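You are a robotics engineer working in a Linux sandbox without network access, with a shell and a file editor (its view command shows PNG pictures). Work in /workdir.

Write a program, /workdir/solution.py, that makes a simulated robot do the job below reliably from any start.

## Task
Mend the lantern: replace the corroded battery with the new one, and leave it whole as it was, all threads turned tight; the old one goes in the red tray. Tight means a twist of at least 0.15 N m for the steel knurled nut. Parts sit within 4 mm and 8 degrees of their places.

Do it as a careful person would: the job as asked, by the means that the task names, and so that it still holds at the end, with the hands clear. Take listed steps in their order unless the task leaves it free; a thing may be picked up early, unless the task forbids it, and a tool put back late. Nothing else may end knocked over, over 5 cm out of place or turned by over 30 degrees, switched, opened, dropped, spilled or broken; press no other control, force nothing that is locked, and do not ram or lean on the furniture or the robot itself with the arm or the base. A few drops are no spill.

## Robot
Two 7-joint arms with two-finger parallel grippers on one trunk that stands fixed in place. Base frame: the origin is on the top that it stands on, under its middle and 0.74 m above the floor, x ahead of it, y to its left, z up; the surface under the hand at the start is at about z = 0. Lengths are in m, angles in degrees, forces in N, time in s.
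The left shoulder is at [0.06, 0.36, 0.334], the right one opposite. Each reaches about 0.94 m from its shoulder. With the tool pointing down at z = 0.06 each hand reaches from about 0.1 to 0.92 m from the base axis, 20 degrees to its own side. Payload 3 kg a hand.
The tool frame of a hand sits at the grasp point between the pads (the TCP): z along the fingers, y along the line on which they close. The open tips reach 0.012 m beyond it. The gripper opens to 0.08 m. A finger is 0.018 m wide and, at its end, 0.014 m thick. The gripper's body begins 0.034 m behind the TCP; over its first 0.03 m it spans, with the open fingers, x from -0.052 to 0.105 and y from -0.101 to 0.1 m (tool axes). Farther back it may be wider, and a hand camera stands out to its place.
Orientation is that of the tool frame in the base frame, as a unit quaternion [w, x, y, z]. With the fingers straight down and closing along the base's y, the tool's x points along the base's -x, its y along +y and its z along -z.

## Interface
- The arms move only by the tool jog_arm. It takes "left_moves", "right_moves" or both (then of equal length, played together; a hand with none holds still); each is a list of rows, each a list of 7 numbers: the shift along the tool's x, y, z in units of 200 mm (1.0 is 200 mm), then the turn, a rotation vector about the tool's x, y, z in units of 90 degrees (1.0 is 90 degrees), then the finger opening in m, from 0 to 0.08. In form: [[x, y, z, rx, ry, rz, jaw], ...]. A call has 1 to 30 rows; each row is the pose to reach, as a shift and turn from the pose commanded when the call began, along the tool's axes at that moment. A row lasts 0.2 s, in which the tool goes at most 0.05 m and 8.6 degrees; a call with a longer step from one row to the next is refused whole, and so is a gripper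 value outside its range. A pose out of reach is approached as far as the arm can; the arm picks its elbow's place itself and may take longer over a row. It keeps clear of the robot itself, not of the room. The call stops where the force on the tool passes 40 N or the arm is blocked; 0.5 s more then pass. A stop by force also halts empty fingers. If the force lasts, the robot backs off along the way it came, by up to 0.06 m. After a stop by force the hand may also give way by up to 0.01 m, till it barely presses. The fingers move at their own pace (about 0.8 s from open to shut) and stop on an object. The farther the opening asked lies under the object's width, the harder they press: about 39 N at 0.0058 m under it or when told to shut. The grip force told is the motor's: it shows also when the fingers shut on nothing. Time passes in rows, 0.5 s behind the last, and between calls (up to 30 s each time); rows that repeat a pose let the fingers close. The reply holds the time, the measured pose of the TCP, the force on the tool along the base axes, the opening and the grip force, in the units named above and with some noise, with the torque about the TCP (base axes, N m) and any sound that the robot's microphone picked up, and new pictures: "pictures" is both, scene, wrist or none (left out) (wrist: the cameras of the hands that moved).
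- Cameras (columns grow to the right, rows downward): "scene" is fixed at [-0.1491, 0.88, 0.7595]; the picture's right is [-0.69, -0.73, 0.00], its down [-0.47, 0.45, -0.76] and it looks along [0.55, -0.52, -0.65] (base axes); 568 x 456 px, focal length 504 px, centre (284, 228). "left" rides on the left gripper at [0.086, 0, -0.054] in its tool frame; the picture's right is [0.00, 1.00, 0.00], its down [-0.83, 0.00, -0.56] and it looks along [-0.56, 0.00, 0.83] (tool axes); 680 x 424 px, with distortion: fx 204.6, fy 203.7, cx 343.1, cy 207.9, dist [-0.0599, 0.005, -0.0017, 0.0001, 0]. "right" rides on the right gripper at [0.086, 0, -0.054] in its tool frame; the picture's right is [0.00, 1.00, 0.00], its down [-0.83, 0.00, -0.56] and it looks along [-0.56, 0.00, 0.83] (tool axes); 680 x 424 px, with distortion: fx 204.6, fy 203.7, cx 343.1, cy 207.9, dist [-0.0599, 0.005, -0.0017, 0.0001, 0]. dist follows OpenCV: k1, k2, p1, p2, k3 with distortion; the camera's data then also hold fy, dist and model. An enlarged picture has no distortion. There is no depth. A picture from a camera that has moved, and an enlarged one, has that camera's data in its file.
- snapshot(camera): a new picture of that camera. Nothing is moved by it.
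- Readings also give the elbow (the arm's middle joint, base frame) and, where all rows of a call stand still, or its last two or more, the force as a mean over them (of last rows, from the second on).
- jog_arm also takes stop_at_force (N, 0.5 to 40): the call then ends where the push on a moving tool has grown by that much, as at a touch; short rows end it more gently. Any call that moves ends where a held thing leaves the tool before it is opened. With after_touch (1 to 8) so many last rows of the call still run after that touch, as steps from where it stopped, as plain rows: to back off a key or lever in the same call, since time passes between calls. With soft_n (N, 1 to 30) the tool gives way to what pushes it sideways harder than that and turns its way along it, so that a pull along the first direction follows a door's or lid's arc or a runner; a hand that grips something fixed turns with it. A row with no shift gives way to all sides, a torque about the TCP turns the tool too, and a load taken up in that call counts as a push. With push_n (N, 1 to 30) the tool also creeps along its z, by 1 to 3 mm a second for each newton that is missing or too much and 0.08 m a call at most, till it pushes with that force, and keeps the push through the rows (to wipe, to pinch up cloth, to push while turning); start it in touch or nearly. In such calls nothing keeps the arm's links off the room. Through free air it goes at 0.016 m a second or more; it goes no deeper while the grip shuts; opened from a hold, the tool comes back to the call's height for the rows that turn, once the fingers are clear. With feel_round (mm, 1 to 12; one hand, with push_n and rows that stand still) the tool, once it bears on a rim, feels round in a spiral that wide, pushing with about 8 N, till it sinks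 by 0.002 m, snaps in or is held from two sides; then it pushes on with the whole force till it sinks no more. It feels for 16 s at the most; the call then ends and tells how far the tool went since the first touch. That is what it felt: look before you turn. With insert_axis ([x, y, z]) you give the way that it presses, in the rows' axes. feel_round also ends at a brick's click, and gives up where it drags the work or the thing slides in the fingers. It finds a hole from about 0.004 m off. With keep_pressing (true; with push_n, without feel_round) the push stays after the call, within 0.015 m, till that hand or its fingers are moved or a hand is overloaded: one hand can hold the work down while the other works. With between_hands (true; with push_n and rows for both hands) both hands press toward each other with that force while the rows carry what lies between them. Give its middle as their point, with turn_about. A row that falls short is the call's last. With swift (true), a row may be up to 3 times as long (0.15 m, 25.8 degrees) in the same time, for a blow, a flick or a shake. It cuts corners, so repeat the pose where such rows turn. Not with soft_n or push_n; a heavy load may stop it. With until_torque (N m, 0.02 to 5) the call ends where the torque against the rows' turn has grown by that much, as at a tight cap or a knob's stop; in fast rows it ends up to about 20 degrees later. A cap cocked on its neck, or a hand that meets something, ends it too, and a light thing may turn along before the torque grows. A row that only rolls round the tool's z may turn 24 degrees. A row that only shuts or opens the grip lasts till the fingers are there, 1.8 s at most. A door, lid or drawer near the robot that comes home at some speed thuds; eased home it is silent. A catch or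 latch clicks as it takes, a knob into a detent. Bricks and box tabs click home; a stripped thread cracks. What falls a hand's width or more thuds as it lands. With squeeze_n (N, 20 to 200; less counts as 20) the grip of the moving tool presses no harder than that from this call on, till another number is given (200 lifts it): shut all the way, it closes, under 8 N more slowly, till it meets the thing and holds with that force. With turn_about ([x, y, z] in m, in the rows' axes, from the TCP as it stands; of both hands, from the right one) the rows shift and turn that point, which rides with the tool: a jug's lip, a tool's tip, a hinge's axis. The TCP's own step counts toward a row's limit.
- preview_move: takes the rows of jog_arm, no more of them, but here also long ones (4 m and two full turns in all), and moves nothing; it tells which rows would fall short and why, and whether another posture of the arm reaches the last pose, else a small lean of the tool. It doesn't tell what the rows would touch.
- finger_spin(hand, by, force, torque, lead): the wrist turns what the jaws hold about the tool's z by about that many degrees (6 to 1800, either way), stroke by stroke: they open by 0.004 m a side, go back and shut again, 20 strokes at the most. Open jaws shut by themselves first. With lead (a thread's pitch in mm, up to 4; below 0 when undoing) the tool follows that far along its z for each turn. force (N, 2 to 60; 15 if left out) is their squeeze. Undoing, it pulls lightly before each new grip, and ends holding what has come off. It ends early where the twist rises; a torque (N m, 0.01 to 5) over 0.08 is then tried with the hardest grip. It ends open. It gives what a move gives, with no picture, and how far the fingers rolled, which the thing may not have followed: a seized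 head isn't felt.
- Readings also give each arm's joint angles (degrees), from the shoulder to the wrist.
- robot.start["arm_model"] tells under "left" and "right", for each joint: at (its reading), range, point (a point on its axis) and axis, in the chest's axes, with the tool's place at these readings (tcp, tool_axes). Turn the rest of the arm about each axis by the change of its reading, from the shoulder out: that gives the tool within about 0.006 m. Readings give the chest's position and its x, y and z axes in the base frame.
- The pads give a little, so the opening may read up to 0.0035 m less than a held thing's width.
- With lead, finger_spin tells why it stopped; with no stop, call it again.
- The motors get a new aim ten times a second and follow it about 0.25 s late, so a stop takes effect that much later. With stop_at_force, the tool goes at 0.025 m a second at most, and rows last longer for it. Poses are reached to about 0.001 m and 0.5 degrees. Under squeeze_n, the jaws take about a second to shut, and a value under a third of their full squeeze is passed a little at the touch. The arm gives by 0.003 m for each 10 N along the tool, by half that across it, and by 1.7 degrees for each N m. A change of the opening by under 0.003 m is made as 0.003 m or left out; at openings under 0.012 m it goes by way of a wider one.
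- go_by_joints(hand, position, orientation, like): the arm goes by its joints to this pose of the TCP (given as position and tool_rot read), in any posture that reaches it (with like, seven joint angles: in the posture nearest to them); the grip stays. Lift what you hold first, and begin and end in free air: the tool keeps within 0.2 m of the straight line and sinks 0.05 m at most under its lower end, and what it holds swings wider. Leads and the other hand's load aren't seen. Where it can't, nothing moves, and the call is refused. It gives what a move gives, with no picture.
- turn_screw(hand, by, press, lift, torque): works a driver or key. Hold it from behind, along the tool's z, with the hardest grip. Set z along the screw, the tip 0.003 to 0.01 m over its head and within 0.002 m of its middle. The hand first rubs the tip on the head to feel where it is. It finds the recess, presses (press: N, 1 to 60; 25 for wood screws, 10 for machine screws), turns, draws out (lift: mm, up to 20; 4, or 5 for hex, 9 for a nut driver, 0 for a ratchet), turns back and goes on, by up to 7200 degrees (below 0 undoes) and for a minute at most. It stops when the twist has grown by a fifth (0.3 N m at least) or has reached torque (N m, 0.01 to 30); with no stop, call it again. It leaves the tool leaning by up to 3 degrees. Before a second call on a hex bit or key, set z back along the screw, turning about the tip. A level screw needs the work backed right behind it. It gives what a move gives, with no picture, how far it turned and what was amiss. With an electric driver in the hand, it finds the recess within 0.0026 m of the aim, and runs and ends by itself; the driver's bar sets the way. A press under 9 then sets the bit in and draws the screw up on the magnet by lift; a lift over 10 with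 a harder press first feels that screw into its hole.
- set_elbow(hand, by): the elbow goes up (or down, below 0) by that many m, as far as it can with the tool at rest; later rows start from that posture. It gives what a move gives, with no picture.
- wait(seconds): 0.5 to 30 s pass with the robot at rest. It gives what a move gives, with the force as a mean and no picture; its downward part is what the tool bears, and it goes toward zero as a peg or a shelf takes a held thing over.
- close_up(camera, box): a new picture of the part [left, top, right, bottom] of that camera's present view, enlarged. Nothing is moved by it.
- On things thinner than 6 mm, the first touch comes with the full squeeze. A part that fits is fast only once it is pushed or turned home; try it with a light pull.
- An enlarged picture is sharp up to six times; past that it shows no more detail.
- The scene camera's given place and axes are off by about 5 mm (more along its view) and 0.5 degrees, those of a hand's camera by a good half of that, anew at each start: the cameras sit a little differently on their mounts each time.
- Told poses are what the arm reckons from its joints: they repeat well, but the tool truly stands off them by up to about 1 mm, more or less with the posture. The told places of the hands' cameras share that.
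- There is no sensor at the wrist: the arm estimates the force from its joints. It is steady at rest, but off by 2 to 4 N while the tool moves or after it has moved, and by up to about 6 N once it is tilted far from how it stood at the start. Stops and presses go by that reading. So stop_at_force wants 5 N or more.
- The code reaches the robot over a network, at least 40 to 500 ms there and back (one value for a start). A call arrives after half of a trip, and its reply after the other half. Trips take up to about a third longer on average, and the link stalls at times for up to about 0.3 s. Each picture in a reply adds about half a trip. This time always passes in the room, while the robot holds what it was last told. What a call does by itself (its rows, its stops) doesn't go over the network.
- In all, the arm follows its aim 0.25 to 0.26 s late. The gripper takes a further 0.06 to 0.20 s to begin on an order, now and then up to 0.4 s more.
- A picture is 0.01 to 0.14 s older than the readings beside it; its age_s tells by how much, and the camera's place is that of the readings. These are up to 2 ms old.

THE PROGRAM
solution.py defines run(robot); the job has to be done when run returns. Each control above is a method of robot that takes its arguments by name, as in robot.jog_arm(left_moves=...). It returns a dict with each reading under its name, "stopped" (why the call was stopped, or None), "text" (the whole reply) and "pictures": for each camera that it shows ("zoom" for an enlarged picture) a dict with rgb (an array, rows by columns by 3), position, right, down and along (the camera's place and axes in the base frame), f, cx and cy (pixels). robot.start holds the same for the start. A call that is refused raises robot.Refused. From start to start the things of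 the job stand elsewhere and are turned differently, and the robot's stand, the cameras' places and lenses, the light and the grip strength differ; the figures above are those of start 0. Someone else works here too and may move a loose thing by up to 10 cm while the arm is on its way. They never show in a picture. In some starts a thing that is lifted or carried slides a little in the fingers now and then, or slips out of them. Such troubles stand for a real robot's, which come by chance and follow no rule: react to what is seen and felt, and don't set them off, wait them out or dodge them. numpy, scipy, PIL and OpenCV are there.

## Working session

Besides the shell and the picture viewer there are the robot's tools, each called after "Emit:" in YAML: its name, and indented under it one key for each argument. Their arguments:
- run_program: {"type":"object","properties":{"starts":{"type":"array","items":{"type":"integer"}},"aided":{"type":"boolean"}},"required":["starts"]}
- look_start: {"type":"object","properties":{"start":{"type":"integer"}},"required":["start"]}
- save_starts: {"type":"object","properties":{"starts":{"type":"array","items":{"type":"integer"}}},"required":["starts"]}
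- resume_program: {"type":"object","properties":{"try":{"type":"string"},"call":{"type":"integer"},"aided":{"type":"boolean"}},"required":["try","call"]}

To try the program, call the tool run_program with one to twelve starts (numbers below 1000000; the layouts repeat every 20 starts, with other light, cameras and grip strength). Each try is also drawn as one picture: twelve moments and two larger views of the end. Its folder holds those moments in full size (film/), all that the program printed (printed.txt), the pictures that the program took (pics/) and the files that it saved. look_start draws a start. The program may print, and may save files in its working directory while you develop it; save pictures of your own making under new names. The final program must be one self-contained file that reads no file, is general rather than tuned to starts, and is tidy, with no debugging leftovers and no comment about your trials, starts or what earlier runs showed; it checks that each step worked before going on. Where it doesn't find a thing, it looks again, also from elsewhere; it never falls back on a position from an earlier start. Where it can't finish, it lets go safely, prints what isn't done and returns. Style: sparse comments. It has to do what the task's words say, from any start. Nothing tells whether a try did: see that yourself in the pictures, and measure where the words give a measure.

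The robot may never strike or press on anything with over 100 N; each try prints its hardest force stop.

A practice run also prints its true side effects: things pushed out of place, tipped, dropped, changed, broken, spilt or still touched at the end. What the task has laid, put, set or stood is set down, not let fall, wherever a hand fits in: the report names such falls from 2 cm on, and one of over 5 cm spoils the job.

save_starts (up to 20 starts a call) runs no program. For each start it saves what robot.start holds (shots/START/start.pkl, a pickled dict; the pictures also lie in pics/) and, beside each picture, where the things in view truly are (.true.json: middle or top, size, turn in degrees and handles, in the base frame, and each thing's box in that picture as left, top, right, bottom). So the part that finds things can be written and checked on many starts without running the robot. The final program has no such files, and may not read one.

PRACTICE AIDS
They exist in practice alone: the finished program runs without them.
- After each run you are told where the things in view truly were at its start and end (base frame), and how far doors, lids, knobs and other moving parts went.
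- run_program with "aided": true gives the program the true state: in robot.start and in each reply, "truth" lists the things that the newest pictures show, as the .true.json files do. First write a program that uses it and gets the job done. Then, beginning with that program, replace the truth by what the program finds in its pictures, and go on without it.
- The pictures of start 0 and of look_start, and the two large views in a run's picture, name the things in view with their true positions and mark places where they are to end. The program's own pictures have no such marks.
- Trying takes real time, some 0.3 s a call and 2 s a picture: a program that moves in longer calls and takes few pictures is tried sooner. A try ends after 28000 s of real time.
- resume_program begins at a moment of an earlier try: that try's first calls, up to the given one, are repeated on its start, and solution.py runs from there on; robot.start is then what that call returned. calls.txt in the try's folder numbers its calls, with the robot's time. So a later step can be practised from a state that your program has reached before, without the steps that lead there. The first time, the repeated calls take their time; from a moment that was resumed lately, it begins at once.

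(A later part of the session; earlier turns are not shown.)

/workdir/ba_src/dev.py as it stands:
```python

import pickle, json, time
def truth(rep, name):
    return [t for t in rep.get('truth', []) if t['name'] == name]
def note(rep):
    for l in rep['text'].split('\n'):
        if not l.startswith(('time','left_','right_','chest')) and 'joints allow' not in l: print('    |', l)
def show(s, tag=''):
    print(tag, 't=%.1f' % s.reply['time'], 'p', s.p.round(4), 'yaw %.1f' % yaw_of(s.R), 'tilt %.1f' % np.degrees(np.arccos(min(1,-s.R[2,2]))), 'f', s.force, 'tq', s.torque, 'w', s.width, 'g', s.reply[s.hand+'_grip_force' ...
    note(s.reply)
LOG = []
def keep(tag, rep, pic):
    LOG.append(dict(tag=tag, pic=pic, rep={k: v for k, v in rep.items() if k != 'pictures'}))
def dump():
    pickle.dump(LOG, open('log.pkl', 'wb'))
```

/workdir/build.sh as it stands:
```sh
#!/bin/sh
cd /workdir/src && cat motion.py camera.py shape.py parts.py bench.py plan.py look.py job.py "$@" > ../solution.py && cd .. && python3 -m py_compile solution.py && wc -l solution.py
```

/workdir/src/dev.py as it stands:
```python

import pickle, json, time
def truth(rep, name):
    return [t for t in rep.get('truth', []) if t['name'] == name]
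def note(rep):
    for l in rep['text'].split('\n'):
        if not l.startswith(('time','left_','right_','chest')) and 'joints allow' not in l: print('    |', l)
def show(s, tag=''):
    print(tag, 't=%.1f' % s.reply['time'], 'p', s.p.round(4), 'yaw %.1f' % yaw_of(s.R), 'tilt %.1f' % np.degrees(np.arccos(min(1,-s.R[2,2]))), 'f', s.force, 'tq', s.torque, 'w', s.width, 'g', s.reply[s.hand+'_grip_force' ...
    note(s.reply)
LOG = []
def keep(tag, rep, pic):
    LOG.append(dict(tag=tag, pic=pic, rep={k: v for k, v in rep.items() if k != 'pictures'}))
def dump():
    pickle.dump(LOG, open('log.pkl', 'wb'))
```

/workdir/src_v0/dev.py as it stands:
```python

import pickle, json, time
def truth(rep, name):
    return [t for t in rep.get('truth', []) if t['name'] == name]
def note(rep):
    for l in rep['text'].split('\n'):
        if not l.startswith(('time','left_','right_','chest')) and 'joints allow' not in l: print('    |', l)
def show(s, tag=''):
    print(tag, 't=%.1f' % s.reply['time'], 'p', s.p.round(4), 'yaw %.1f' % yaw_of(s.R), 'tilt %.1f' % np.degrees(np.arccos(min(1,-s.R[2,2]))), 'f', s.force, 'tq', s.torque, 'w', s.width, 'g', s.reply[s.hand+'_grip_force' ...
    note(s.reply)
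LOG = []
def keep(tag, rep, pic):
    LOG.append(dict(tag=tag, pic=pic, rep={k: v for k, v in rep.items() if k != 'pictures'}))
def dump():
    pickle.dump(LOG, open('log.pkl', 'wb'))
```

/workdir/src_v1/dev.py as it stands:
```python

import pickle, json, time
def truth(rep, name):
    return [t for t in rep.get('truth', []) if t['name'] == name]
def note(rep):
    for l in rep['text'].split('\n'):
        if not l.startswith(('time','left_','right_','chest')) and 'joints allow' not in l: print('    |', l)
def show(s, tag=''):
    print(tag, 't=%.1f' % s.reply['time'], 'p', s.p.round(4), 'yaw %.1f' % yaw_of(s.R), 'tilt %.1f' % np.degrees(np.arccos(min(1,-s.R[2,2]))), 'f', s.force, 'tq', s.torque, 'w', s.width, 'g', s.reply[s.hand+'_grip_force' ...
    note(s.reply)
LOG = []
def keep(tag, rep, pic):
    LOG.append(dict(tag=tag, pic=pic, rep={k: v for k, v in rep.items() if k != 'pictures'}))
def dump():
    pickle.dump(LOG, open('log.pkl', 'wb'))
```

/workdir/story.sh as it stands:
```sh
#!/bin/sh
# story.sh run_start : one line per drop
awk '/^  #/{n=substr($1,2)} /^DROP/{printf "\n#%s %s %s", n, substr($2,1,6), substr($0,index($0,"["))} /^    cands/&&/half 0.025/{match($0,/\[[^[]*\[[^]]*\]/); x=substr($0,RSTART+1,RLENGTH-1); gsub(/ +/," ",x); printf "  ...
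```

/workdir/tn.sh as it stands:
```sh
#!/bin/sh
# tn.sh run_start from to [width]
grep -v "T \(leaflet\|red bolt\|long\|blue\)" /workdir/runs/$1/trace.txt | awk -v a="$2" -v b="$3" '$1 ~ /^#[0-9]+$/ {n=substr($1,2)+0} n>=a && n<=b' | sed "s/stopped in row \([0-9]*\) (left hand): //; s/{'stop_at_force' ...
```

```bash
cd /workdir && for k in 152 153 154 155 158 159; do echo "== $k"; ./story.sh 029_start$k 300; done
```

```text
== 152
 ML
#90 nut [0.2738 0.6044 0.165 ] {0.62 0.71 r0 [261 612 11]}
#176 handle [0.379  0.4273 0.175 ] studs0.27 {0.08 0.25 r1 [467 326 21]} {0.04 0.11 r4 [315 413 22]} {0.58 0.64 r1 [405 668 21]} G {0.49 0.63 r1 [315 141 21]} G {0.61 0.83 r0 [361 155 22]} G {0.67 0.83 r0 [135 681 22]}
#283 hood [0.3748 0.71   0.165 ] {0.82 0.97 r0 [366 675 23]} G {0.76 0.92 r0 [375 711 23]}
#329 contac [0.3793 0.4279 0.205 ] studs0.98 !346(stopped in row 8 (left hand): the ) {0.72 0.86 r3 [439 359 6]}
#370 corrod [0.3791 0.4276 0.175 ] studs0.37 {0.10 0.23 r1 [451 370 23]} {0.11 0.26 r2 [454 366 23]} {0.05 0.17 r1 [474 564 23]} {0.11 0.25 r2 [456 359 23]} {0.06 0.15 r2 [480 564 23]} {0.11 0.27 r2 [501 267 23]} {0.09 0.23 r2 [515 655 23]} {0.05 0.17 r3 [690 733 52]} {0.04 0.12 r2 [400 91 23]} !457
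== 153
 ML !150(stopped in row 4 (left hand): the ) studs0.91
#166 nut [0.4374 0.5514 0.195 ] !167(stopped in row 4 (left hand): the ) {0.18 0.38 r1 [492 385 11]} {0.17 0.39 r1 [493 483 11]} {0.17 0.32 r1 [492 288 11]} {0.15 0.35 r1 [492 380 11]} {0.10 0.22 r1 [490 198 11]} {0.15 0.35 r1 [493 382 11]} {0.19 0.36 r1 [493 286 11]} !235(the nut is nowhere to be s
#327 handle [0.3979 0.4994 0.175 ] {0.56 0.79 r4 [396 599 22]} G {0.63 0.70 r1 [436 585 21]} G {0.58 0.78 r0 [314 530 22]} G {0.69 0.88 r0 [435 591 22]} !413(stopped in row 9 (left hand): the ) {0.12 0.18 r0 [375 368 102]} G {0.84 0.96 r0 [337 193 23]} G {0.67 0.91 r0 [376 665 52]}
#524 contac [0.3677 0.4496 0.175 ] studs0.32 {0.30 0.58 r3 [424 575 12]} K !549(the hand met something at the cont) !552(the contact bridge is out of reach) !555(the contact bridge is out of reach) !558(the contact bridge is out of reach) !561(the contact bridge is out of reach) !564(the contact bri
== 154
 ML
#90 nut [0.3776 0.4735 0.175 ] studs0.40 {0.35 0.58 r0 [377 497 7]} K {0.28 0.49 r0 [379 497 7]} K {0.36 0.62 r0 [378 498 7]} G {0.38 0.44 r0 [450 606 7]} !160(the nut is not where it was) {0.44 0.53 r0 [450 605 7]} !272(no free place for the contact brid) G {0.46 0.68 r0 [317 666 52]}
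#350 contac [0.3302 0.1402 0.175 ] {0.48 0.64 r0 [323 143 6]}
#414 handle [0.4214 0.4341 0.175 ] studs0.25 {0.50 0.65 r1 [464 397 21]} !435(the handle is out of reach) !438(the handle is out of reach) !441(the handle is out of reach) !444(the handle is out of reach) !447(the handle is out of reach) !450(the handle is out of reach) !453(the handle is out of rea
== 155
 ML
#150 nut [0.3817 0.3647 0.175 ] studs0.32 {0.12 0.25 r1 [506 263 11]} {0.15 0.33 r1 [502 451 11]} {0.10 0.22 r2 [515 212 7]} {0.11 0.25 r1 [506 256 11]} {0.15 0.31 r1 [502 453 11]} {0.50 0.71 r1 [233 80 11]} G {0.41 0.52 r1 [298 200 11]} G !243(no grip on the nut) G !249(the nut is not where it was)
#272 handle [0.3717 0.4071 0.195 ] studs0.31 {0.64 0.80 r0 [432 538 22]} K {0.58 0.74 r0 [449 543 22]} G {0.62 0.80 r0 [331 139 22]}
#334 hood [0.371  0.4062 0.175 ] studs0.87
#378 corrod [0.3722 0.4057 0.175 ] studs0.30 {0.06 0.15 r1 [505 521 23]} {0.06 0.17 r1 [520 433 23]} {0.05 0.16 r3 [478 448 52]} {0.46 0.81 r0 [164 264 52]} !427(the corroded battery is out of rea) !430(the corroded battery is out of rea) !433(the corroded battery is out of rea) !436(the corroded ba
== 158
 ML
#90 nut [0.4347 0.5901 0.165 ] {0.78 0.90 r0 [434 594 7]} !176(stopped in row 7 (left hand): the ) studs0.98
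#190 handle [0.3597 0.1701 0.175 ] {0.63 0.82 r0 [353 169 22]}
#216 hood [0.4278 0.5021 0.175 ] {0.32 0.38 r0 [417 529 24]} G {0.63 0.73 r0 [377 665 23]}
#277 corrod [0.4099 0.3819 0.1658] studs0.33 {0.07 0.16 r1 [542 557 23]} {0.08 0.22 r1 [529 346 23]} {0.08 0.20 r1 [515 433 23]} {0.14 0.27 r2 [570 248 23]} {0.07 0.17 r2 [541 551 23]} {0.07 0.19 r2 [526 466 23]} {0.08 0.21 r2 [537 96 23]} {0.10 0.19 r2 [532 780 23]} {0.07 0.19 r2 [743 139 23]} !366
#635 new [0.4343 0.5148 0.175 ] {0.38 0.65 r0 [436 509 52]} G {0.40 0.67 r0 [436 515 52]}
#756 nut [0.4495 0.1868 0.0974] {0.64 0.75 r0 [451 185 7]}
== 159
 ML
#90 nut [0.3809 0.32   0.195 ] {0.65 0.93 r0 [373 313 7]}
#176 handle [0.3629 0.2424 0.175 ] {0.44 0.61 r3 [377 218 38]} G !207(the handle is not where it was) {0.58 0.76 r0 [404 202 22]} G {0.57 0.83 r0 [315 170 52]}
#313 contac [0.1499 0.6658 0.0974] {0.78 0.97 r0 [153 673 6]}
#356 hood [0.4053 0.695  0.175 ] {0.73 0.83 r0 [465 678 23]} G {0.74 0.88 r0 [390 710 23]} ML !510(the nut is out of reach) ML !526(the nut is out of reach) ML !542(the nut is out of reach) ML
```

```bash
cd /workdir && ./build.sh && cp -r src src_v5 && ./tn.sh 029_start152 362 385 200
```

```text
1548 solution.py
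  #362 close_up [254, 118, 426, 226]
    cands contact bridge half 0.025 1.9s [0.72 0.86 r3 [439 359   6]] [0.48 0.66 r3 [439 367   6]] [0.31 0.56 r3 [440 327   6]] [0.24 0.70 r0 [439 359   6]]
REMOVE contact bridge t863
DISCARD corroded battery t863
TAKE_OFF corroded battery t863
  #363 t870 jog19  [0.3791, 0.4276, 0.1646] yaw -70.5 tilt 0.2 f [-1.2, 0.2, 0.0] w 0.0588 q [-38 -22  32]  
  #364 t871 jog1 sf15 [0.379, 0.4276, 0.1647] yaw -70.2 tilt 0.1 f [-1.2, 0.1, 0.0] w 0.0588 q [-38 -22  32]  
  #365 close_up [130, 99, 498, 329]
    fit BODY fit_lantern [ 0.379   0.4279 -0.    ] yaw -70.4 tilt 0.0 moved [ 0. -0.  0.] -0.0 share 0.92 
    fit BATTERY see [0.3792 0.4273 0.005 ] yaw -70.0 tilt 0.0 moved [ 0.2 -0.6  0. ] 0.3 share 0.85 
  #366 t872 jog1  [0.3795, 0.4276, 0.1496] yaw -70.2 tilt 0.1 f [-1.1, 1.2, 1.8] w 0.0588 q [-39 -19  33]  
  #367 t875 jog12 sf7 [0.3791, 0.4271, 0.1048] yaw -70.0 tilt 0.1 f [0.1, 0.1, 0.6] w 0.0588 q [-44  -7  36]  
  #368 t877 jog2  [0.3791, 0.4271, 0.1048] yaw -70.2 tilt 0.1 f [-0.1, 0.2, 0.3] w 0.0468 q [-44  -7  36]  
  #369 snapshot 
  #370 t884 jog27  [0.3789, 0.4276, 0.2613] yaw -70.2 tilt 0.1 f [0.2, 1.2, -3.1] w 0.0468 q [-37 -39  27]  
SET_DOWN t884
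DROP corroded battery row 0 of 6 [0.3791 0.4276 0.175 ]
  #371 t885 jog2  [0.3685, 0.4612, 0.2743] yaw -70.7 tilt 0.2 f [0.3, 1.0, 0.3] w 0.0549 q [-40 -40  23]  
  #372 t887 jog2  [0.3685, 0.4612, 0.2742] yaw -71.1 tilt 0.1 f [0.0, 2.2, 0.5] w 0.0 q [-40 -40  23]  
!! Trouble slip
RECOVER t887
FREE_HAND t887
  #373 t888 jog1  [0.3685, 0.4612, 0.2742] yaw -71.1 tilt 0.1 f [0.3, 2.0, 0.4] w 0.0 q [-40 -40  23]  
  #374 t889 jog2  [0.3685, 0.4612, 0.2742] yaw -71.1 tilt 0.1 f [0.1, 1.9, 0.5] w 0.0081 q [-40 -40  23]  
  #375 t891 jog5  [0.3682, 0.4615, 0.314] yaw -71.1 tilt 0.1 f [0.7, 0.8, 2.1] w 0.0081 q [-40 -43  21]  
  #376 t892 jog2  [0.379, 0.4281, 0.3122] yaw -70.2 tilt 0.3 f [1.0, 0.9, 2.1] w 0.0595 q [-38 -44  25]  
  #377 t897 jog3 sf15 [0.3792, 0.4279, 0.2116] yaw -70.2 tilt 0.0 f [-2.3, 1.7, 1.3] w 0.0595 q [-38 -32  30]  
SEE_ON_STUDS corroded battery t897
  #378 close_up [169, 92, 468, 278]
      T orange lantern (0.351, 0.409, 0.074, -85.0, 0)
      T corroded battery (0.373, 0.41, 0.058, -85.0, 0)
    fit BATTERY see_on_studs [0.3787 0.4279 0.0398] yaw -70.4 tilt 2.0 moved [-0.3  0.1 34.8] -0.0 share 0.37 
FIND corroded battery t897
  #379 t901 jog14  [0.431, 0.4949, 0.329] yaw -152.0 tilt 0.3 f [-0.4, 1.4, 0.5] w 0.0595 q [-27 -27   7]  
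  #380 close_up [155, 40, 545, 284]
  #381 t906 jog17  [0.3223, 0.5057, 0.3299] yaw -31.5 tilt 0.1 f [-0.1, 3.0, 0.6] w 0.0595 q [-53 -50  22]  
  #382 close_up [123, 30, 527, 282]
  #383 t910 jog16  [0.3662, 0.3915, 0.3308] yaw 88.2 tilt 0.1 f [-1.0, 1.8, 0.4] w 0.0595 q [-68 -72  49]  
  #384 close_up [182, 73, 496, 269]
    cands corroded battery half 0.13 3.0s [0.16 0.35 r1 [453 345  35]] [0.15 0.33 r1 [442 384  23]] [0.12 0.30 r1 [463 363  23]] [0.12 0.38 r3 [461 347  52]]
EXAMINE corroded battery t910
  #385 t920 jog30  [0.5035, 0.3611, 0.3301] yaw -141.0 tilt 0.3 f [-1.8, 1.3, 1.9] w 0.0595 q [-35 -21  33]  
```

Emit:
run_program:
  starts: [160]

```text
start 160: the program ran to its end; ended at 1042 s after 501 calls; force stops 0; side effects: none; picture: runs/030_start160/film.png
truly, at the start (base frame, m): orange lantern middle [0.285, 0.407, 0.074], turned -96.0 degrees; new battery middle [0.262, 0.219, 0.053], turned -92.0 degrees; lantern hood middle [0.308, 0.405, 0.101], turned -96.0 degrees; lantern handle middle [0.308, 0.405, 0.147], turned -96.0 degrees; steel knurled nut middle [0.313, 0.447, 0.138], turned -96.0 degrees; steel knurled nut middle [0.304, 0.362, 0.138], turned -96.0 degrees; scrap tray top [0.312, 0.608, 0.004], turned -81.0 degrees; leaflet middle [0.582, -0.12, 0.133], turned -90.0 degrees; leaflet middle [0.546, 0.417, 0.133], turned -90.0 degrees; long valve cover middle [0.398, 0.03, 0.007], turned -90.0 degrees; red tray middle [0.312, 0.608, 0.015], turned -81.0 degrees; red bolt carton middle [0.408, 0.284, 0.01], turned -98.0 degrees; rubber valve cap middle [0.283, 0.048, 0.006], turned -90.0 degrees; refilled battery middle [0.298, -0.12, 0.058], turned -90.0 degrees; rubber valve cap middle [0.283,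 0.094, 0.006], turned -90.0 degrees; rubber valve cap middle [0.283, 0.002, 0.006], turned -90.0 degrees
truly, at the end (base frame, m): orange lantern middle [0.287, 0.408, 0.074], turned -95.0 degrees; new battery middle [0.31, 0.406, 0.058], turned -96.0 degrees; contact bridge middle [0.31, 0.406, 0.111], turned -96.0 degrees; lantern hood middle [0.31, 0.405, 0.101], turned -96.0 degrees; lantern handle middle [0.309, 0.405, 0.147], turned -96.0 degrees; steel knurled nut middle [0.314, 0.448, 0.138], turned -107.0 degrees; steel knurled nut middle [0.305, 0.363, 0.138], turned -76.0 degrees; corroded battery middle [0.313, 0.606, 0.057], turned -74.0 degrees; leaflet middle [0.546, 0.417, 0.133], turned -90.0 degrees; red bolt carton middle [0.408, 0.284, 0.01], turned -98.0 degrees; plate pack middle [0.371, -0.416, 0.06], turned -90.0 degrees; plate pack middle [0.371, -0.478, 0.06], turned -90.0 degrees; red tray middle [0.312, 0.608, 0.015], turned -81.0 degrees; plate pack middle [0.265, -0.416, 0.06], turned -90.0 degrees; plate pack middle [0.265, -0.478, 0.06], turned -90.0 degrees; drying board middle [0.318, -0.478, 0.01], turned -90.0 degrees
truly, parts that move: flat brown box inner wall turns from 90 (shut) to 0 (open) degrees: 0 at the start, 0 to 0 on the way, 0 at the end; flat brown box right front ear turns from 90 (shut) to 0 (open) degrees: -0 at the start, -0 to -0 on the way, -0 at the end; flat brown box wall top turns from 90 (shut) to 0 (open) degrees: -0 at the start, -0 to -0 on the way, -0 at the end; flat brown box front wall turns from 90 (shut) to 0 (open) degrees: -0 at the start, -0 to -0 on the way, -0 at the end; flat brown box right side turns from 90 (shut) to 0 (open) degrees: -0 at the start, -0 to -0 on the way, -0 at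 the end
```

```bash
cd /workdir && grep -n "T corroded\|T orange lantern\|^!!\|^DROP\|see_on_studs\|^[A-Z_]* corroded" runs/029_start158/trace.txt | sed -n 1,200p | awk -F: '$1>600' | grep -v EXAMINE | cut -c1-190 | head -50
```

```text
629:!! Trouble the corroded battery is nowhere to be seen
637:SEE_ON_STUDS corroded battery t929
639:    fit BATTERY see_on_studs [0.4095 0.3825 0.0778] yaw -78.9 tilt 0.7 moved [-0.   0.1 72.8] -0.5 share 0.33 
640:FIND corroded battery t929
742:!! Trouble the corroded battery is nowhere to be seen
750:SEE_ON_STUDS corroded battery t1183
752:    fit BATTERY see_on_studs [0.4097 0.3823 0.0777] yaw -78.5 tilt 0.8 moved [ 0.2 -0.1 72.7] -0.1 share 0.32 
753:FIND corroded battery t1183
803:DISCARD corroded battery t1296
804:PICK_UP corroded battery t1296
805:SET_RIGHT corroded battery t1296
808:LIFT corroded battery t1296
824:      T corroded battery (0.286, 0.619, 0.053, -130.0, 0)
835:LIFT corroded battery t1343
845:      T corroded battery (0.286, 0.618, 0.053, -130.0, 0)
850:!! Trouble stopped in row 3 (left hand): the held thing left the tool; the commanded pose is now the measured one
856:FIND corroded battery t1367
859:      T corroded battery (0.292, 0.621, 0.053, -128.0, 0)
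874:DISCARD corroded battery t1397
875:PICK_UP corroded battery t1397
876:SET_RIGHT corroded battery t1397
878:LIFT corroded battery t1397
888:      T corroded battery (0.292, 0.621, 0.053, -129.0, 0)
895:      T corroded battery (0.322, 0.527, 0.098, -45.0, 2)
901:      T corroded battery (0.321, 0.526, 0.057, -45.0, 0)
913:!! Trouble the new battery is not where it was
988:!! Trouble the lantern is not where it was
1035:DROP new battery row 3 of 18 [0.4343 0.5148 0.175 ]
1038:!! Trouble slip
1121:      T orange lantern (0.391, 0.404, 0.074, -91.0, 0)
1251:DROP nut row 1 of 9 [0.4495 0.1868 0.0974]
1254:!! Trouble slip
1309:      T orange lantern (0.391, 0.405, 0.074, -92.0, 0)
1314:      T corroded battery (0.321, 0.527, 0.057, -45.0, 0)
1319:      T orange lantern (0.39, 0.404, 0.074, -92.0, 0)
1328:      T orange lantern (0.39, 0.404, 0.074, -93.0, 0)
1349:      T orange lantern (0.39, 0.403, 0.074, -94.0, 0)
1356:      T orange lantern (0.39, 0.403, 0.074, -95.0, 0)
1407:      T orange lantern (0.39, 0.403, 0.073, -95.0, 0)
1412:      T orange lantern (0.391, 0.403, 0.074, -95.0, 0)
1418:      T orange lantern (0.391, 0.403, 0.073, -95.0, 0)
1432:      T orange lantern (0.391, 0.403, 0.074, -95.0, 0)
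1435:      T corroded battery (0.321, 0.528, 0.057, -45.0, 0)
1442:      T corroded battery (0.321, 0.528, 0.057, -44.0, 0)
1446:      T orange lantern (0.392, 0.403, 0.074, -95.0, 0)
1453:      T orange lantern (0.392, 0.404, 0.074, -96.0, 0)
1470:      T orange lantern (0.393, 0.404, 0.074, -96.0, 0)
1473:      T corroded battery (0.321, 0.529, 0.057, -44.0, 0)
1486:      T orange lantern (0.393, 0.403, 0.074, -97.0, 0)
1499:      T orange lantern (0.391, 0.404, 0.074, -95.0, 0)
```

```bash
cd /workdir && ./tn.sh 029_start155 374 430 200 | grep -v "jog\|close_up" | head -50
```

```text
  #377 snapshot 
SET_DOWN t850
DROP corroded battery row 0 of 6 [0.3722 0.4057 0.175 ]
!! Trouble slip
RECOVER t853
FREE_HAND t853
SEE_ON_STUDS corroded battery t862
      T orange lantern (0.353, 0.412, 0.074, -86.0, 0)
      T new battery (0.165, 0.265, 0.053, -73.0, 0)
      T corroded battery (0.244, 0.272, 0.024, -157.0, 90)
    fit BATTERY see_on_studs [0.3714 0.4058 0.019 ] yaw -76.7 tilt 1.2 moved [ 0.  -0.1 14. ] -0.1 share 0.30 
FIND corroded battery t862
    cands corroded battery half 0.13 2.1s [0.07 0.17 r1 [493 518  23]] [0.07 0.16 r1 [493 427  23]] [0.06 0.20 r2 [497 445  23]] [0.06 0.15 r1 [490 505  23]]
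EXAMINE corroded battery t874
    cands corroded battery half 0.025 1.0s [0.06 0.15 r1 [505 521  23]] [0.05 0.16 r2 [509 499  23]] [0.05 0.14 r2 [505 521  23]] [0.04 0.14 r1 [499 507  23]]
EXAMINE corroded battery t892
    cands corroded battery half 0.025 1.0s [0.06 0.17 r1 [520 433  23]] [0.05 0.14 r2 [504 434  23]] [0.05 0.14 r1 [509 414  23]] [0.05 0.20 r2 [522 392  23]]
EXAMINE corroded battery t910
    cands corroded battery half 0.025 1.0s [0.05 0.16 r3 [478 448  52]] [0.05 0.16 r3 [478 448  52]] [0.05 0.15 r3 [478 447  52]] [0.04 0.14 r2 [478 417  23]]
    cands corroded battery half 0.2 5.1s [0.52 0.93 r0 [165 264  52]] [0.43 0.84 r2 [240 270  23]] [0.39 0.85 r1 [240 270  23]] [0.26 0.63 r3 [168 267  52]]
EXAMINE corroded battery t946
    cands corroded battery half 0.025 1.1s [0.46 0.81 r0 [164 264  52]] [0.12 0.27 r3 [167 244  52]] [0.12 0.27 r3 [167 244  52]] [0.10 0.20 r1 [187 259  23]]
DISCARD corroded battery t969
PICK_UP corroded battery t969
SET_RIGHT corroded battery t969
!! Trouble the corroded battery is out of reach
RECOVER t969
FREE_HAND t969
DISCARD corroded battery t974
PICK_UP corroded battery t974
SET_RIGHT corroded battery t974
!! Trouble the corroded battery is out of reach
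RECOVER t974
FREE_HAND t974
```

```bash
cd /workdir && grep -n "T new battery\|cands new" runs/029_start155/trace.txt | head; ls runs/029_start155/pics | wc -l; ./tn.sh 029_start155 408 428 160 | grep "close_up"; ls runs/029_start155/pics | tail -32 | tr '\n' ' '; ./tn.sh 029_start158 275 290 200; cat mont.py
```

```text
6:      T new battery (0.21, 0.269, 0.053, -88.0, 0)
25:    cands new battery half 0.2 0.4s [0.50 0.87 r0 [210 268  52]] [0.50 0.87 r0 [210 268  52]] [0.13 0.38 r0 [212 268  52]] [0.12 0.38 r0 [212 266  52]]
673:      T new battery (0.165, 0.265, 0.053, -73.0, 0)
278
  #409 close_up [232, 107, 456, 247]
  #411 close_up [223, 104, 458, 250]
  #413 close_up [232, 112, 443, 243]
  #416 close_up [104, 0, 630, 328]
  #418 close_up [53, 0, 578, 327]
  #420 close_up [95, 0, 570, 296]
  #423 close_up [229, 150, 443, 283]
  #425 close_up [120, 95, 325, 223]
  #427 close_up [325, 120, 548, 259]
440_zoom.json 440_zoom.png 443_zoom.json 443_zoom.png 445_zoom.json 445_zoom.png 447_zoom.json 447_zoom.png 451_zoom.json 451_zoom.png 453_zoom.json 453_zoom.png 455_zoom.json 455_zoom.png 458_zoom.json 458_zoom.png 460_zoom.json 460_zoom.png 462_zoom.json 462_zoom.png 465_zoom.json 465_zoom.png 467_zoom.json 467_zoom.png 469_zoom.json 469_zoom.png 473_zoom.json 473_zoom.png 475_zoom.json 475_zoom.png 477_zoom.json 477_zoom.png   #275 t649 jog2  [0.4097, 0.3821, 0.1045] yaw -77.8 tilt 0.2 f [0.2, -1.3, 1.6] w 0.0469 q [  7  -2 -11]  
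  #276 snapshot 
  #277 t656 jog27  [0.4093, 0.3821, 0.2617] yaw -77.8 tilt 0.3 f [1.0, -0.9, -6.5] w 0.0469 q [  5 -31  -9]  
SET_DOWN t656
DROP corroded battery row 0 of 6 [0.4099 0.3819 0.1658]
  #278 t657 jog2  [0.3982, 0.4161, 0.2651] yaw -77.3 tilt 0.5 f [1.8, -1.8, 1.0] w 0.0549 q [  1 -32 -11]  
  #279 t659 jog2  [0.3981, 0.416, 0.265] yaw -77.3 tilt 0.5 f [1.7, -1.7, 0.9] w 0.0 q [  1 -32 -11]  
!! Trouble slip
RECOVER t659
FREE_HAND t659
  #280 t660 jog1  [0.3981, 0.416, 0.265] yaw -77.3 tilt 0.5 f [1.8, -1.8, 1.1] w 0.0 q [  1 -32 -11]  
  #281 t661 jog2  [0.3981, 0.416, 0.265] yaw -77.3 tilt 0.5 f [1.8, -1.8, 0.9] w 0.0081 q [  1 -32 -11]  
  #282 t663 jog5  [0.3985, 0.4157, 0.3053] yaw -77.3 tilt 0.5 f [0.4, -0.5, -1.8] w 0.0081 q [  1 -36 -10]  
  #283 t665 jog2  [0.4099, 0.3824, 0.3022] yaw -78.3 tilt 0.2 f [-0.2, 0.8, -0.2] w 0.0586 q [  4 -34  -8]  
  #284 t669 jog3 sf15 [0.4101, 0.3827, 0.2111] yaw -78.3 tilt 0.3 f [0.8, -1.0, 1.9] w 0.0586 q [  5 -23  -9]  
SEE_ON_STUDS corroded battery t669
  #285 close_up [167, 83, 478, 276]
      T orange lantern (0.39, 0.403, 0.074, -91.0, 0)
      T new battery (0.256, 0.158, 0.053, 103.0, 0)
      T lantern handle (0.353, 0.156, 0.022, 66.0, 0)
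      T corroded battery (0.344, 0.232, 0.024, -31.0, 90)
      T red tray (0.301, 0.509, 0.015, -89.0, 0)
    fit BATTERY see_on_studs [0.4096 0.3823 0.0829] yaw -78.7 tilt 0.3 moved [ 0.  -0.1 77.9] -0.3 share 0.33 
FIND corroded battery t669
  #286 t673 jog14  [0.4642, 0.4387, 0.3307] yaw -160.8 tilt 0.2 f [1.1, -1.9, -0.2] w 0.0586 q [ 20 -27 -29]  
  #287 close_up [168, 41, 550, 279]
  #288 t678 jog17  [0.3446, 0.4614, 0.3298] yaw -40.2 tilt 0.1 f [2.7, -1.3, -0.4] w 0.0586 q [-13 -46  -6]  
  #289 close_up [129, 19, 554, 285]
  #290 t682 jog16  [0.3848, 0.3469, 0.3294] yaw 79.4 tilt 0.3 f [-0.1, -0.3, -0.7] w 0.0586 q [-32 -48  31]  
import sys
from PIL import Image, ImageDraw
def mont(files,out,cols=3,scale=1.0):
    ims=[Image.open(f).convert('RGB') for f in files]
    w=int(max(i.size[0] for i in ims)*scale);h=int(max(i.size[1] for i in ims)*scale)
    rows=(len(ims)+cols-1)//cols
    M=Image.new('RGB',(w*cols,h*rows))
    for k,(im,f) in enumerate(zip(ims,files)):
        im=im.resize((int(im.size[0]*scale),int(im.size[1]*scale)),Image.LANCZOS)
        ImageDraw.Draw(im).text((3,3),'/'.join(f.split('/')[-3:]).replace('pics/',''),fill=(255,255,0))
        M.paste(im,((k%cols)*w,(k//cols)*h))
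    M.save(out)
if __name__=='__main__':
    mont(sys.argv[4:],sys.argv[1],int(sys.argv[2]),float(sys.argv[3]))
```

```bash
cd /workdir && python3 mont.py v/a.png 2 0.9 runs/029_start155/pics/{416,420,423,425}_zoom.png && grep -n "T corroded\|T new\|cands corr\|cands new" runs/029_start158/trace.txt | cut -c1-190 | head -70
```

```text
Traceback (most recent call last):
  File "/workdir/mont.py", line 14, in <module>
    mont(sys.argv[4:],sys.argv[1],int(sys.argv[2]),float(sys.argv[3]))
    ~~~~^^^^^^^^^^^^^^^^^^^^^^^^^^^^^^^^^^^^^^^^^^^^^^^^^^^^^^^^^^^^^^
  File "/workdir/mont.py", line 4, in mont
    ims=[Image.open(f).convert('RGB') for f in files]
         ~~~~~~~~~~^^^
FileNotFoundError: [Errno 2] No such file or directory: 'runs/029_start155/pics/416_zoom.png'
```

View /workdir/v/a.png

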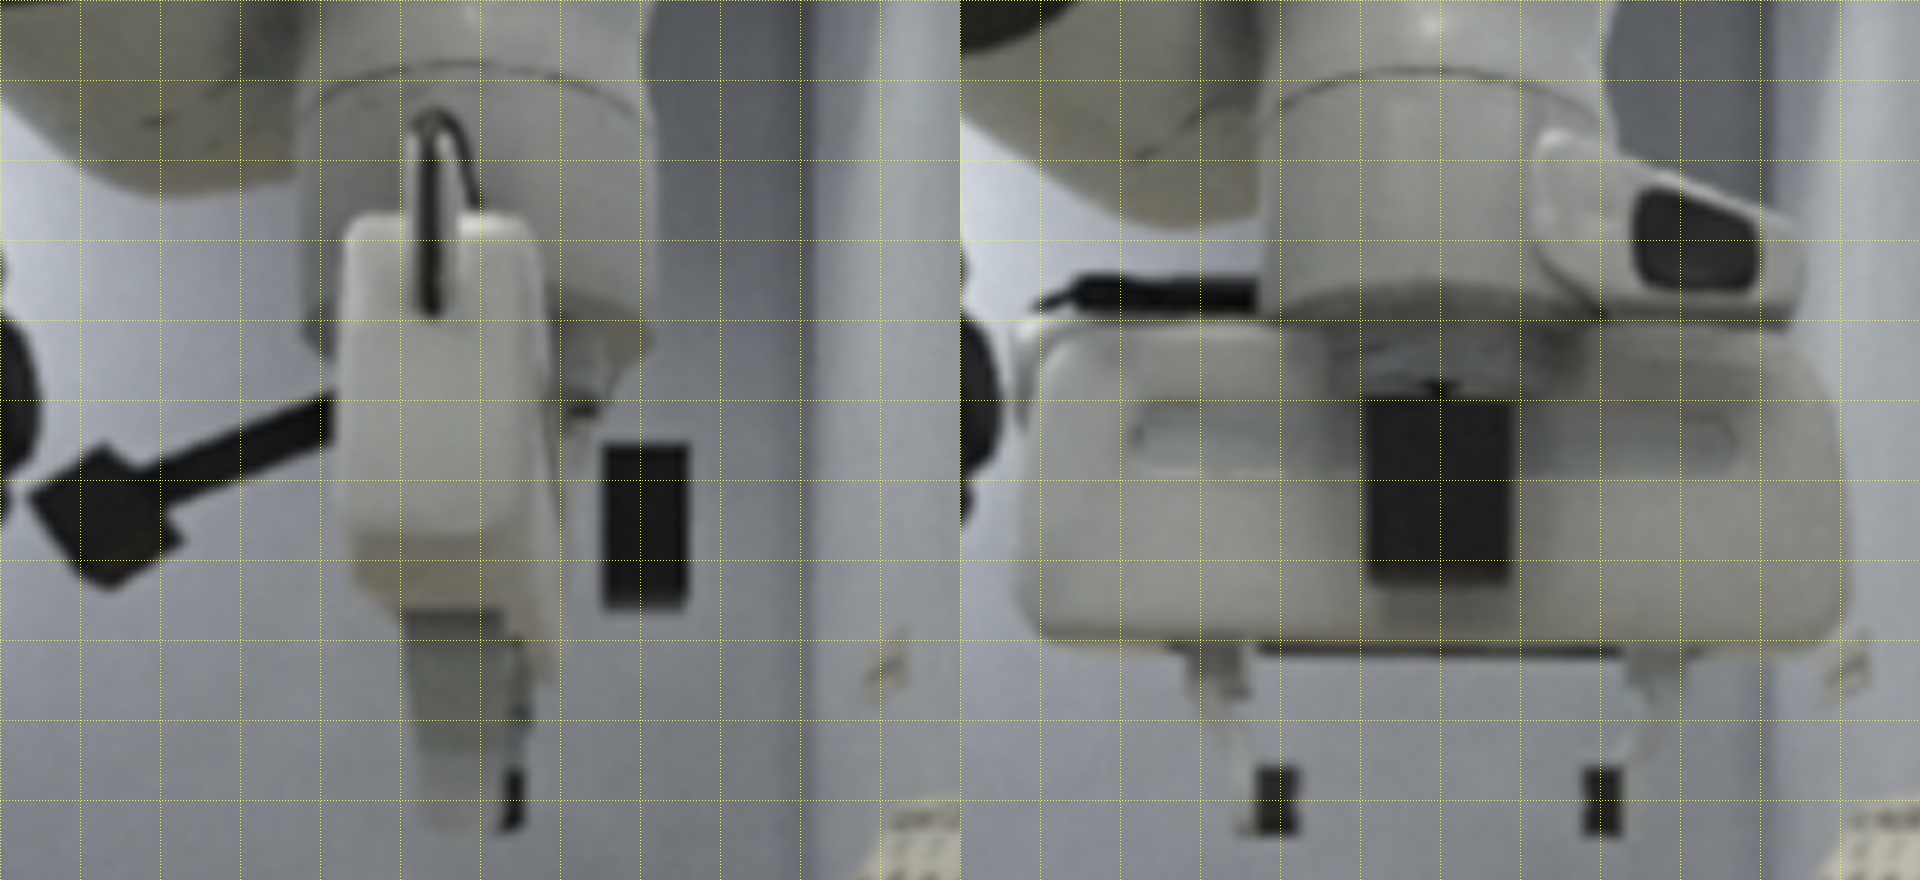

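```bash
cd /workdir && cat dev.py lost.py; sed -n 410,430p runs/029_start155/calls.txt; ls runs/029_start155/pics | grep png | tr '\n' ' ' | tail -c 700
```

```text
import json, pickle, glob, sys, time
for f in ('motion','camera','shape','parts','bench','plan','look','job'): exec(open(f'/workdir/src/{f}.py').read())
from PIL import Image
np.set_printoptions(precision=4,suppress=True,linewidth=200)
def loadpic(path):
    d=json.load(open(path.replace('.png','.json'))); d['rgb']=np.array(Image.open(path).convert('RGB')); return d
def draw(view, items, others=(), scale=1, crop=None, spacing=3):
    im=cv2.resize(view.rgb.astype(np.uint8),None,fx=scale,fy=scale,interpolation=cv2.INTER_CUBIC)
    allp=[]
    for shape,pose in items:
        P,_,_=shape.outline(pose,view,spacing,[*others,*[i for i in items if i[0] is not shape or i[1] is not pose]])
        uv=(view.project(P)+0.5)*scale-0.5; allp.append(uv)
        for u,v in uv: cv2.circle(im,(int(round(u*8)),int(round(v*8))),4,(0,255,255),-1,cv2.LINE_AA,3)
    if crop:
        a=np.vstack(allp)
        if len(a):
            lo=np.maximum(a.min(0)-crop,0).astype(int); hi=(a.max(0)+crop).astype(int); im=im[lo[1]:hi[1],lo[0]:hi[0]]
    return im
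def sheet(ims,out,cols=3,w=600,h=420,labels=None):
    M=np.zeros((h*((len(ims)+cols-1)//cols),w*cols,3),np.uint8)
    for k,im in enumerate(ims):
        s=min(w/im.shape[1],h/im.shape[0]); im=cv2.resize(im,(int(im.shape[1]*s),int(im.shape[0]*s)),interpolation=cv2.INTER_AREA if s<1 else cv2.INTER_CUBIC).copy()
        if labels: cv2.putText(im,str(labels[k]),(3,14),0,0.45,(255,255,0),1,cv2.LINE_AA)
        M[k//cols*h:k//cols*h+im.shape[0],k%cols*w:k%cols*w+im.shape[1]]=im
    Image.fromarray(M).save(out)
def onto(shape,P):
    d=shape.b-shape.a; t=np.clip(np.einsum('pek,ek->pe',P[:,None]-shape.a,d)/np.sum(d*d,1),0,1)
    Q=shape.a+t[...,None]*d; k=np.argmin(np.sum((Q-P[:,None])**2,2),1); return Q[np.arange(len(P)),k]
def dimfit(make,dims,free,groups,calibrate=True,stages=(0.002,0.002,0.001,0.001,0.0005,0.0005,0,0),sig=3.0):
    """groups: [pose,views,doubt,others]"""
    dims=dict(dims); nd=len(free); mounts=[]
    for g in groups:
        if not any(g[1][0].lens.mount is m for m in mounts): mounts.append(g[1][0].lens.mount)
    for reach in stages:
        S=make(**dims); Sd=[make(**{**dims,k:dims[k]+0.05}) for k in free]
        prior=np.concatenate([np.full(nd,sig)]+[MOUNT if calibrate else np.full(6,1e-9)]*len(mounts)+[g[2] for g in groups]); n=len(prior)
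        H=np.eye(n); gr=np.zeros(n); st=[]
        for gi,(pose,views,doubt,others) in enumerate(groups):
            mi=[i for i,m in enumerate(mounts) if m is views[0].lens.mount][0]
            for v in views:
                scale=v.focal[0]/np.linalg.norm(pose.place(S.corners.mean(0))-v.camera().p); span=int(np.clip(reach*scale,2,30))
                P,ac,ti=S.outline(pose,v,3,others(pose) if callable(others) else others)
                if len(P)<5: continue
                uv=v.project(P); off,w=nearest_edges(v,uv,ac,ti,span); Pl=pose.local(P)
                J=np.zeros((len(P),n))
                for k in range(nd): J[:,k]=np.sum((v.project(pose.place(onto(Sd[k],Pl)))-uv)*ac,1)/0.05
                for k,d in enumerate(np.eye(6)*1e-5):
                    J[:,nd+6*mi+k]=np.sum((v.project(P,d)-uv)*ac,1)*1e5
                    J[:,nd+6*len(mounts)+6*gi+k]=np.sum((v.project(pose.nudged(d).place(Pl))-uv)*ac,1)*1e5
                J*=prior; W=w/(1+(off/(0.35*span))**2)/span
                H+=J.T@(J*W[:,None]); gr+=J.T@(off*W); st.append((round(float(np.mean((w>0)&(abs(off)<1))),2),round(float(np.median(abs(off[w>0]))),2)))
        step=np.linalg.solve(H,gr)*prior
        for k,name in enumerate(free): dims[name]+=step[k]
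        for mi,m in enumerate(mounts): m+=step[nd+6*mi:nd+6*mi+6]
        for gi,g in enumerate(groups): o=nd+6*len(mounts)+6*gi; g[0]=g[0].nudged(step[o:o+6])
    sd=np.sqrt(np.diag(np.linalg.inv(H)))*prior
    print({k:(round(float(dims[k]),2),round(float(sd[i]),2)) for i,k in enumerate(free)}); print(st)
    for m in mounts: print('mount',m)
    for g in groups: print('  pose',g[0].p,round(g[0].yaw,2),round(tilt(g[0]),2))
    return dims
def shape_by(name):
    sc=Scene(None)
    if name in ('WHOLE','LIDDED','HOODED'): return joined(*[sc.body,sc.hood,sc.handle,*sc.nuts][:{'WHOLE':5,'LIDDED':3,'HOODED':2}[name]])
    return globals()[name]
def load_fit(run,f):
    lens=Lens(); lens.mount=f['mount'].copy(); lens.cast=f['cast']
    V=[]
    for c,h in zip(f['views'],f['hands']):
        path=pic_path(run,c)
        V.append(View(loadpic(path),lens,[(hand_shape(h[0]),Pose(h[1],h[2]))]))
    return shape_by(f['shape']),Pose(*f['out']),V,[(shape_by(n),Pose(p,R)) for n,p,R in f['others']]
def show_fits(items,cols=3,hand=False,w=680,h=424):
    ims=[];labels=[]
    for run,call,*k in items:
        run='runs/'+run; F=[f for f in pickle.load(open(run+'/fits.pkl','rb')) if f['call']==call]
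        f=F[k[0] if k else -1]; S,P,V,O=load_fit(run,f); v=V[-1]
        im=draw(v,[(S,P)],O,spacing=7)
        if hand:
            hs,hp=v.hidden_by[0]; v.hidden_by=[]
            for u,w_ in v.project(hs.outline(hp,v,7)[0]): cv2.circle(im,(int(u),int(w_)),1,(255,255,0),-1)
        ims.append(im); labels.append(f"{run[5:]} {call} {f['shape']} {f['share']:.2f}")
    sheet(ims,'v/m.png',cols,w,h,labels)
def pic_path(run,c):
    calls=[int(l.split()[0]) for l in open(run+'/calls.txt') if l.split()[-1] in ('snapshot','close_up')]
    files=sorted((p for p in glob.glob(run+'/pics/*.png') if '/000_' not in p),key=lambda p:int(p.split('/')[-1].split('_')[0]))
    return files[calls.index(c)]
def tilt(p): return np.degrees(np.arccos(np.clip(p.R[2,2],-1,1)))
class FakeRobot:
    def __init__(s,k): s.start=pickle.load(open(f'/workdir/shots/{k%20}/start.pkl','rb'))
def snaps(run): return [int(l.split()[0]) for l in open(run+'/calls.txt') if l.split()[-1]=='snapshot']
def replay_survey(run):
    run='runs/'+run; job=Job(FakeRobot(int(run.split('start')[1])))
    calls=snaps(run)[:3]; it=iter(calls)
    def look_from(tool,*things): return View(loadpic(pic_path(run,next(it))),job.lens,[(hand_shape(0.08),tool)])
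    job.look_from=look_from; job.survey(); return job
def map_image(job,things=None,scale=3):
    b=job.bench; h=np.max([b.height,*[b.cover(*t) for t in (job.things() if things is None else things)]],0)
    im=cv2.applyColorMap((np.sqrt(h/0.28)*255).clip(0,255).astype(np.uint8),cv2.COLORMAP_VIRIDIS)[...,::-1]; im[h==0]=235
    im=cv2.resize(im[::-1,::-1].copy(),None,fx=scale,fy=scale,interpolation=cv2.INTER_NEAREST)
    def px(p): i,j=b.index(np.array([*p[:2],0.])); return (int((h.shape[1]-1-j+.5)*scale),int((h.shape[0]-1-i+.5)*scale))
    cv2.circle(im,px(job.arm.shoulder),int(0.31/b.CELL*scale),(255,0,0),1)
    return im,px
from dev import *
def finds(run): return pickle.load(open(f'runs/{run}/finds.pkl','rb'))
def setup(run,f):
    job=Job(FakeRobot(int(run.split('start')[1]))); job.lens.mount=f['mount'].copy(); job.lens.cast=f['cast']
    for p,q in zip(job.parts,f['poses']): p.pose=Pose(*q) if q else None
    job.mounted=[job.parts[i] for i in f['mounted']]
    V=[View(loadpic(pic_path('runs/'+run,c)),job.lens,[(hand_shape(h[0]),Pose(h[1],h[2]))]) for c,h in zip(f['views'],f['hands'])]
    return job,job.parts[f['part']],V
if __name__=='__main__':
    for s in (101,105,107,112,113,116,117):
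        run=f'022_start{s}'; L=open(f'runs/{run}/trace.txt').read().split('\n')
        for i,l in enumerate(L):
            if l.startswith('FAILED') and 'nowhere' in l:
                j=max(k for k in range(i) if L[k].startswith('DROP')); name=L[j].split()[-1]
                call=next(int(x.split()[0][1:]) for x in L[j:] if x.startswith('  #'))
                print(s,L[j],call,[x.strip() for x in L[j:i] if x.startswith('      T') and name in x][:4])
                print('    ',[x.strip()[:200] for x in L[j:i] if 'cands' in x][:2])
410 924.2 s jog_arm
411 924.3 s close_up
412 928.1 s jog_arm
413 928.1 s close_up
414 937.5 s jog_arm
415 938.2 s jog_arm
416 938.3 s close_up
417 942.3 s jog_arm
418 942.4 s close_up
419 946.4 s jog_arm
420 946.4 s close_up
421 958.5 s jog_arm
422 960.9 s jog_arm
423 960.9 s close_up
424 964.9 s jog_arm
425 965.0 s close_up
426 968.8 s jog_arm
427 968.8 s close_up
428 971.1 s jog_arm
429 972.3 s jog_arm
430 974.0 s jog_arm
5_zoom.png 297_zoom.png 299_zoom.png 301_zoom.png 304_zoom.png 306_zoom.png 309_zoom.png 313_left.png 322_zoom.png 325_zoom.png 327_zoom.png 329_zoom.png 331_zoom.png 333_zoom.png 335_zoom.png 338_zoom.png 346_zoom.png 348_zoom.png 350_zoom.png 353_zoom.png 364_zoom.png 367_zoom.png 369_zoom.png 371_zoom.png 374_zoom.png 378_left.png 388_zoom.png 391_zoom.png 395_left.png 402_zoom.png 406_zoom.png 410_left.png 417_zoom.png 420_zoom.png 424_left.png 434_zoom.png 436_zoom.png 438_zoom.png 440_zoom.png 443_zoom.png 445_zoom.png 447_zoom.png 451_zoom.png 453_zoom.png 455_zoom.png 458_zoom.png 460_zoom.png 462_zoom.png 465_zoom.png 467_zoom.png 469_zoom.png 473_zoom.png 475_zoom.png 477_zoom.png 
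```

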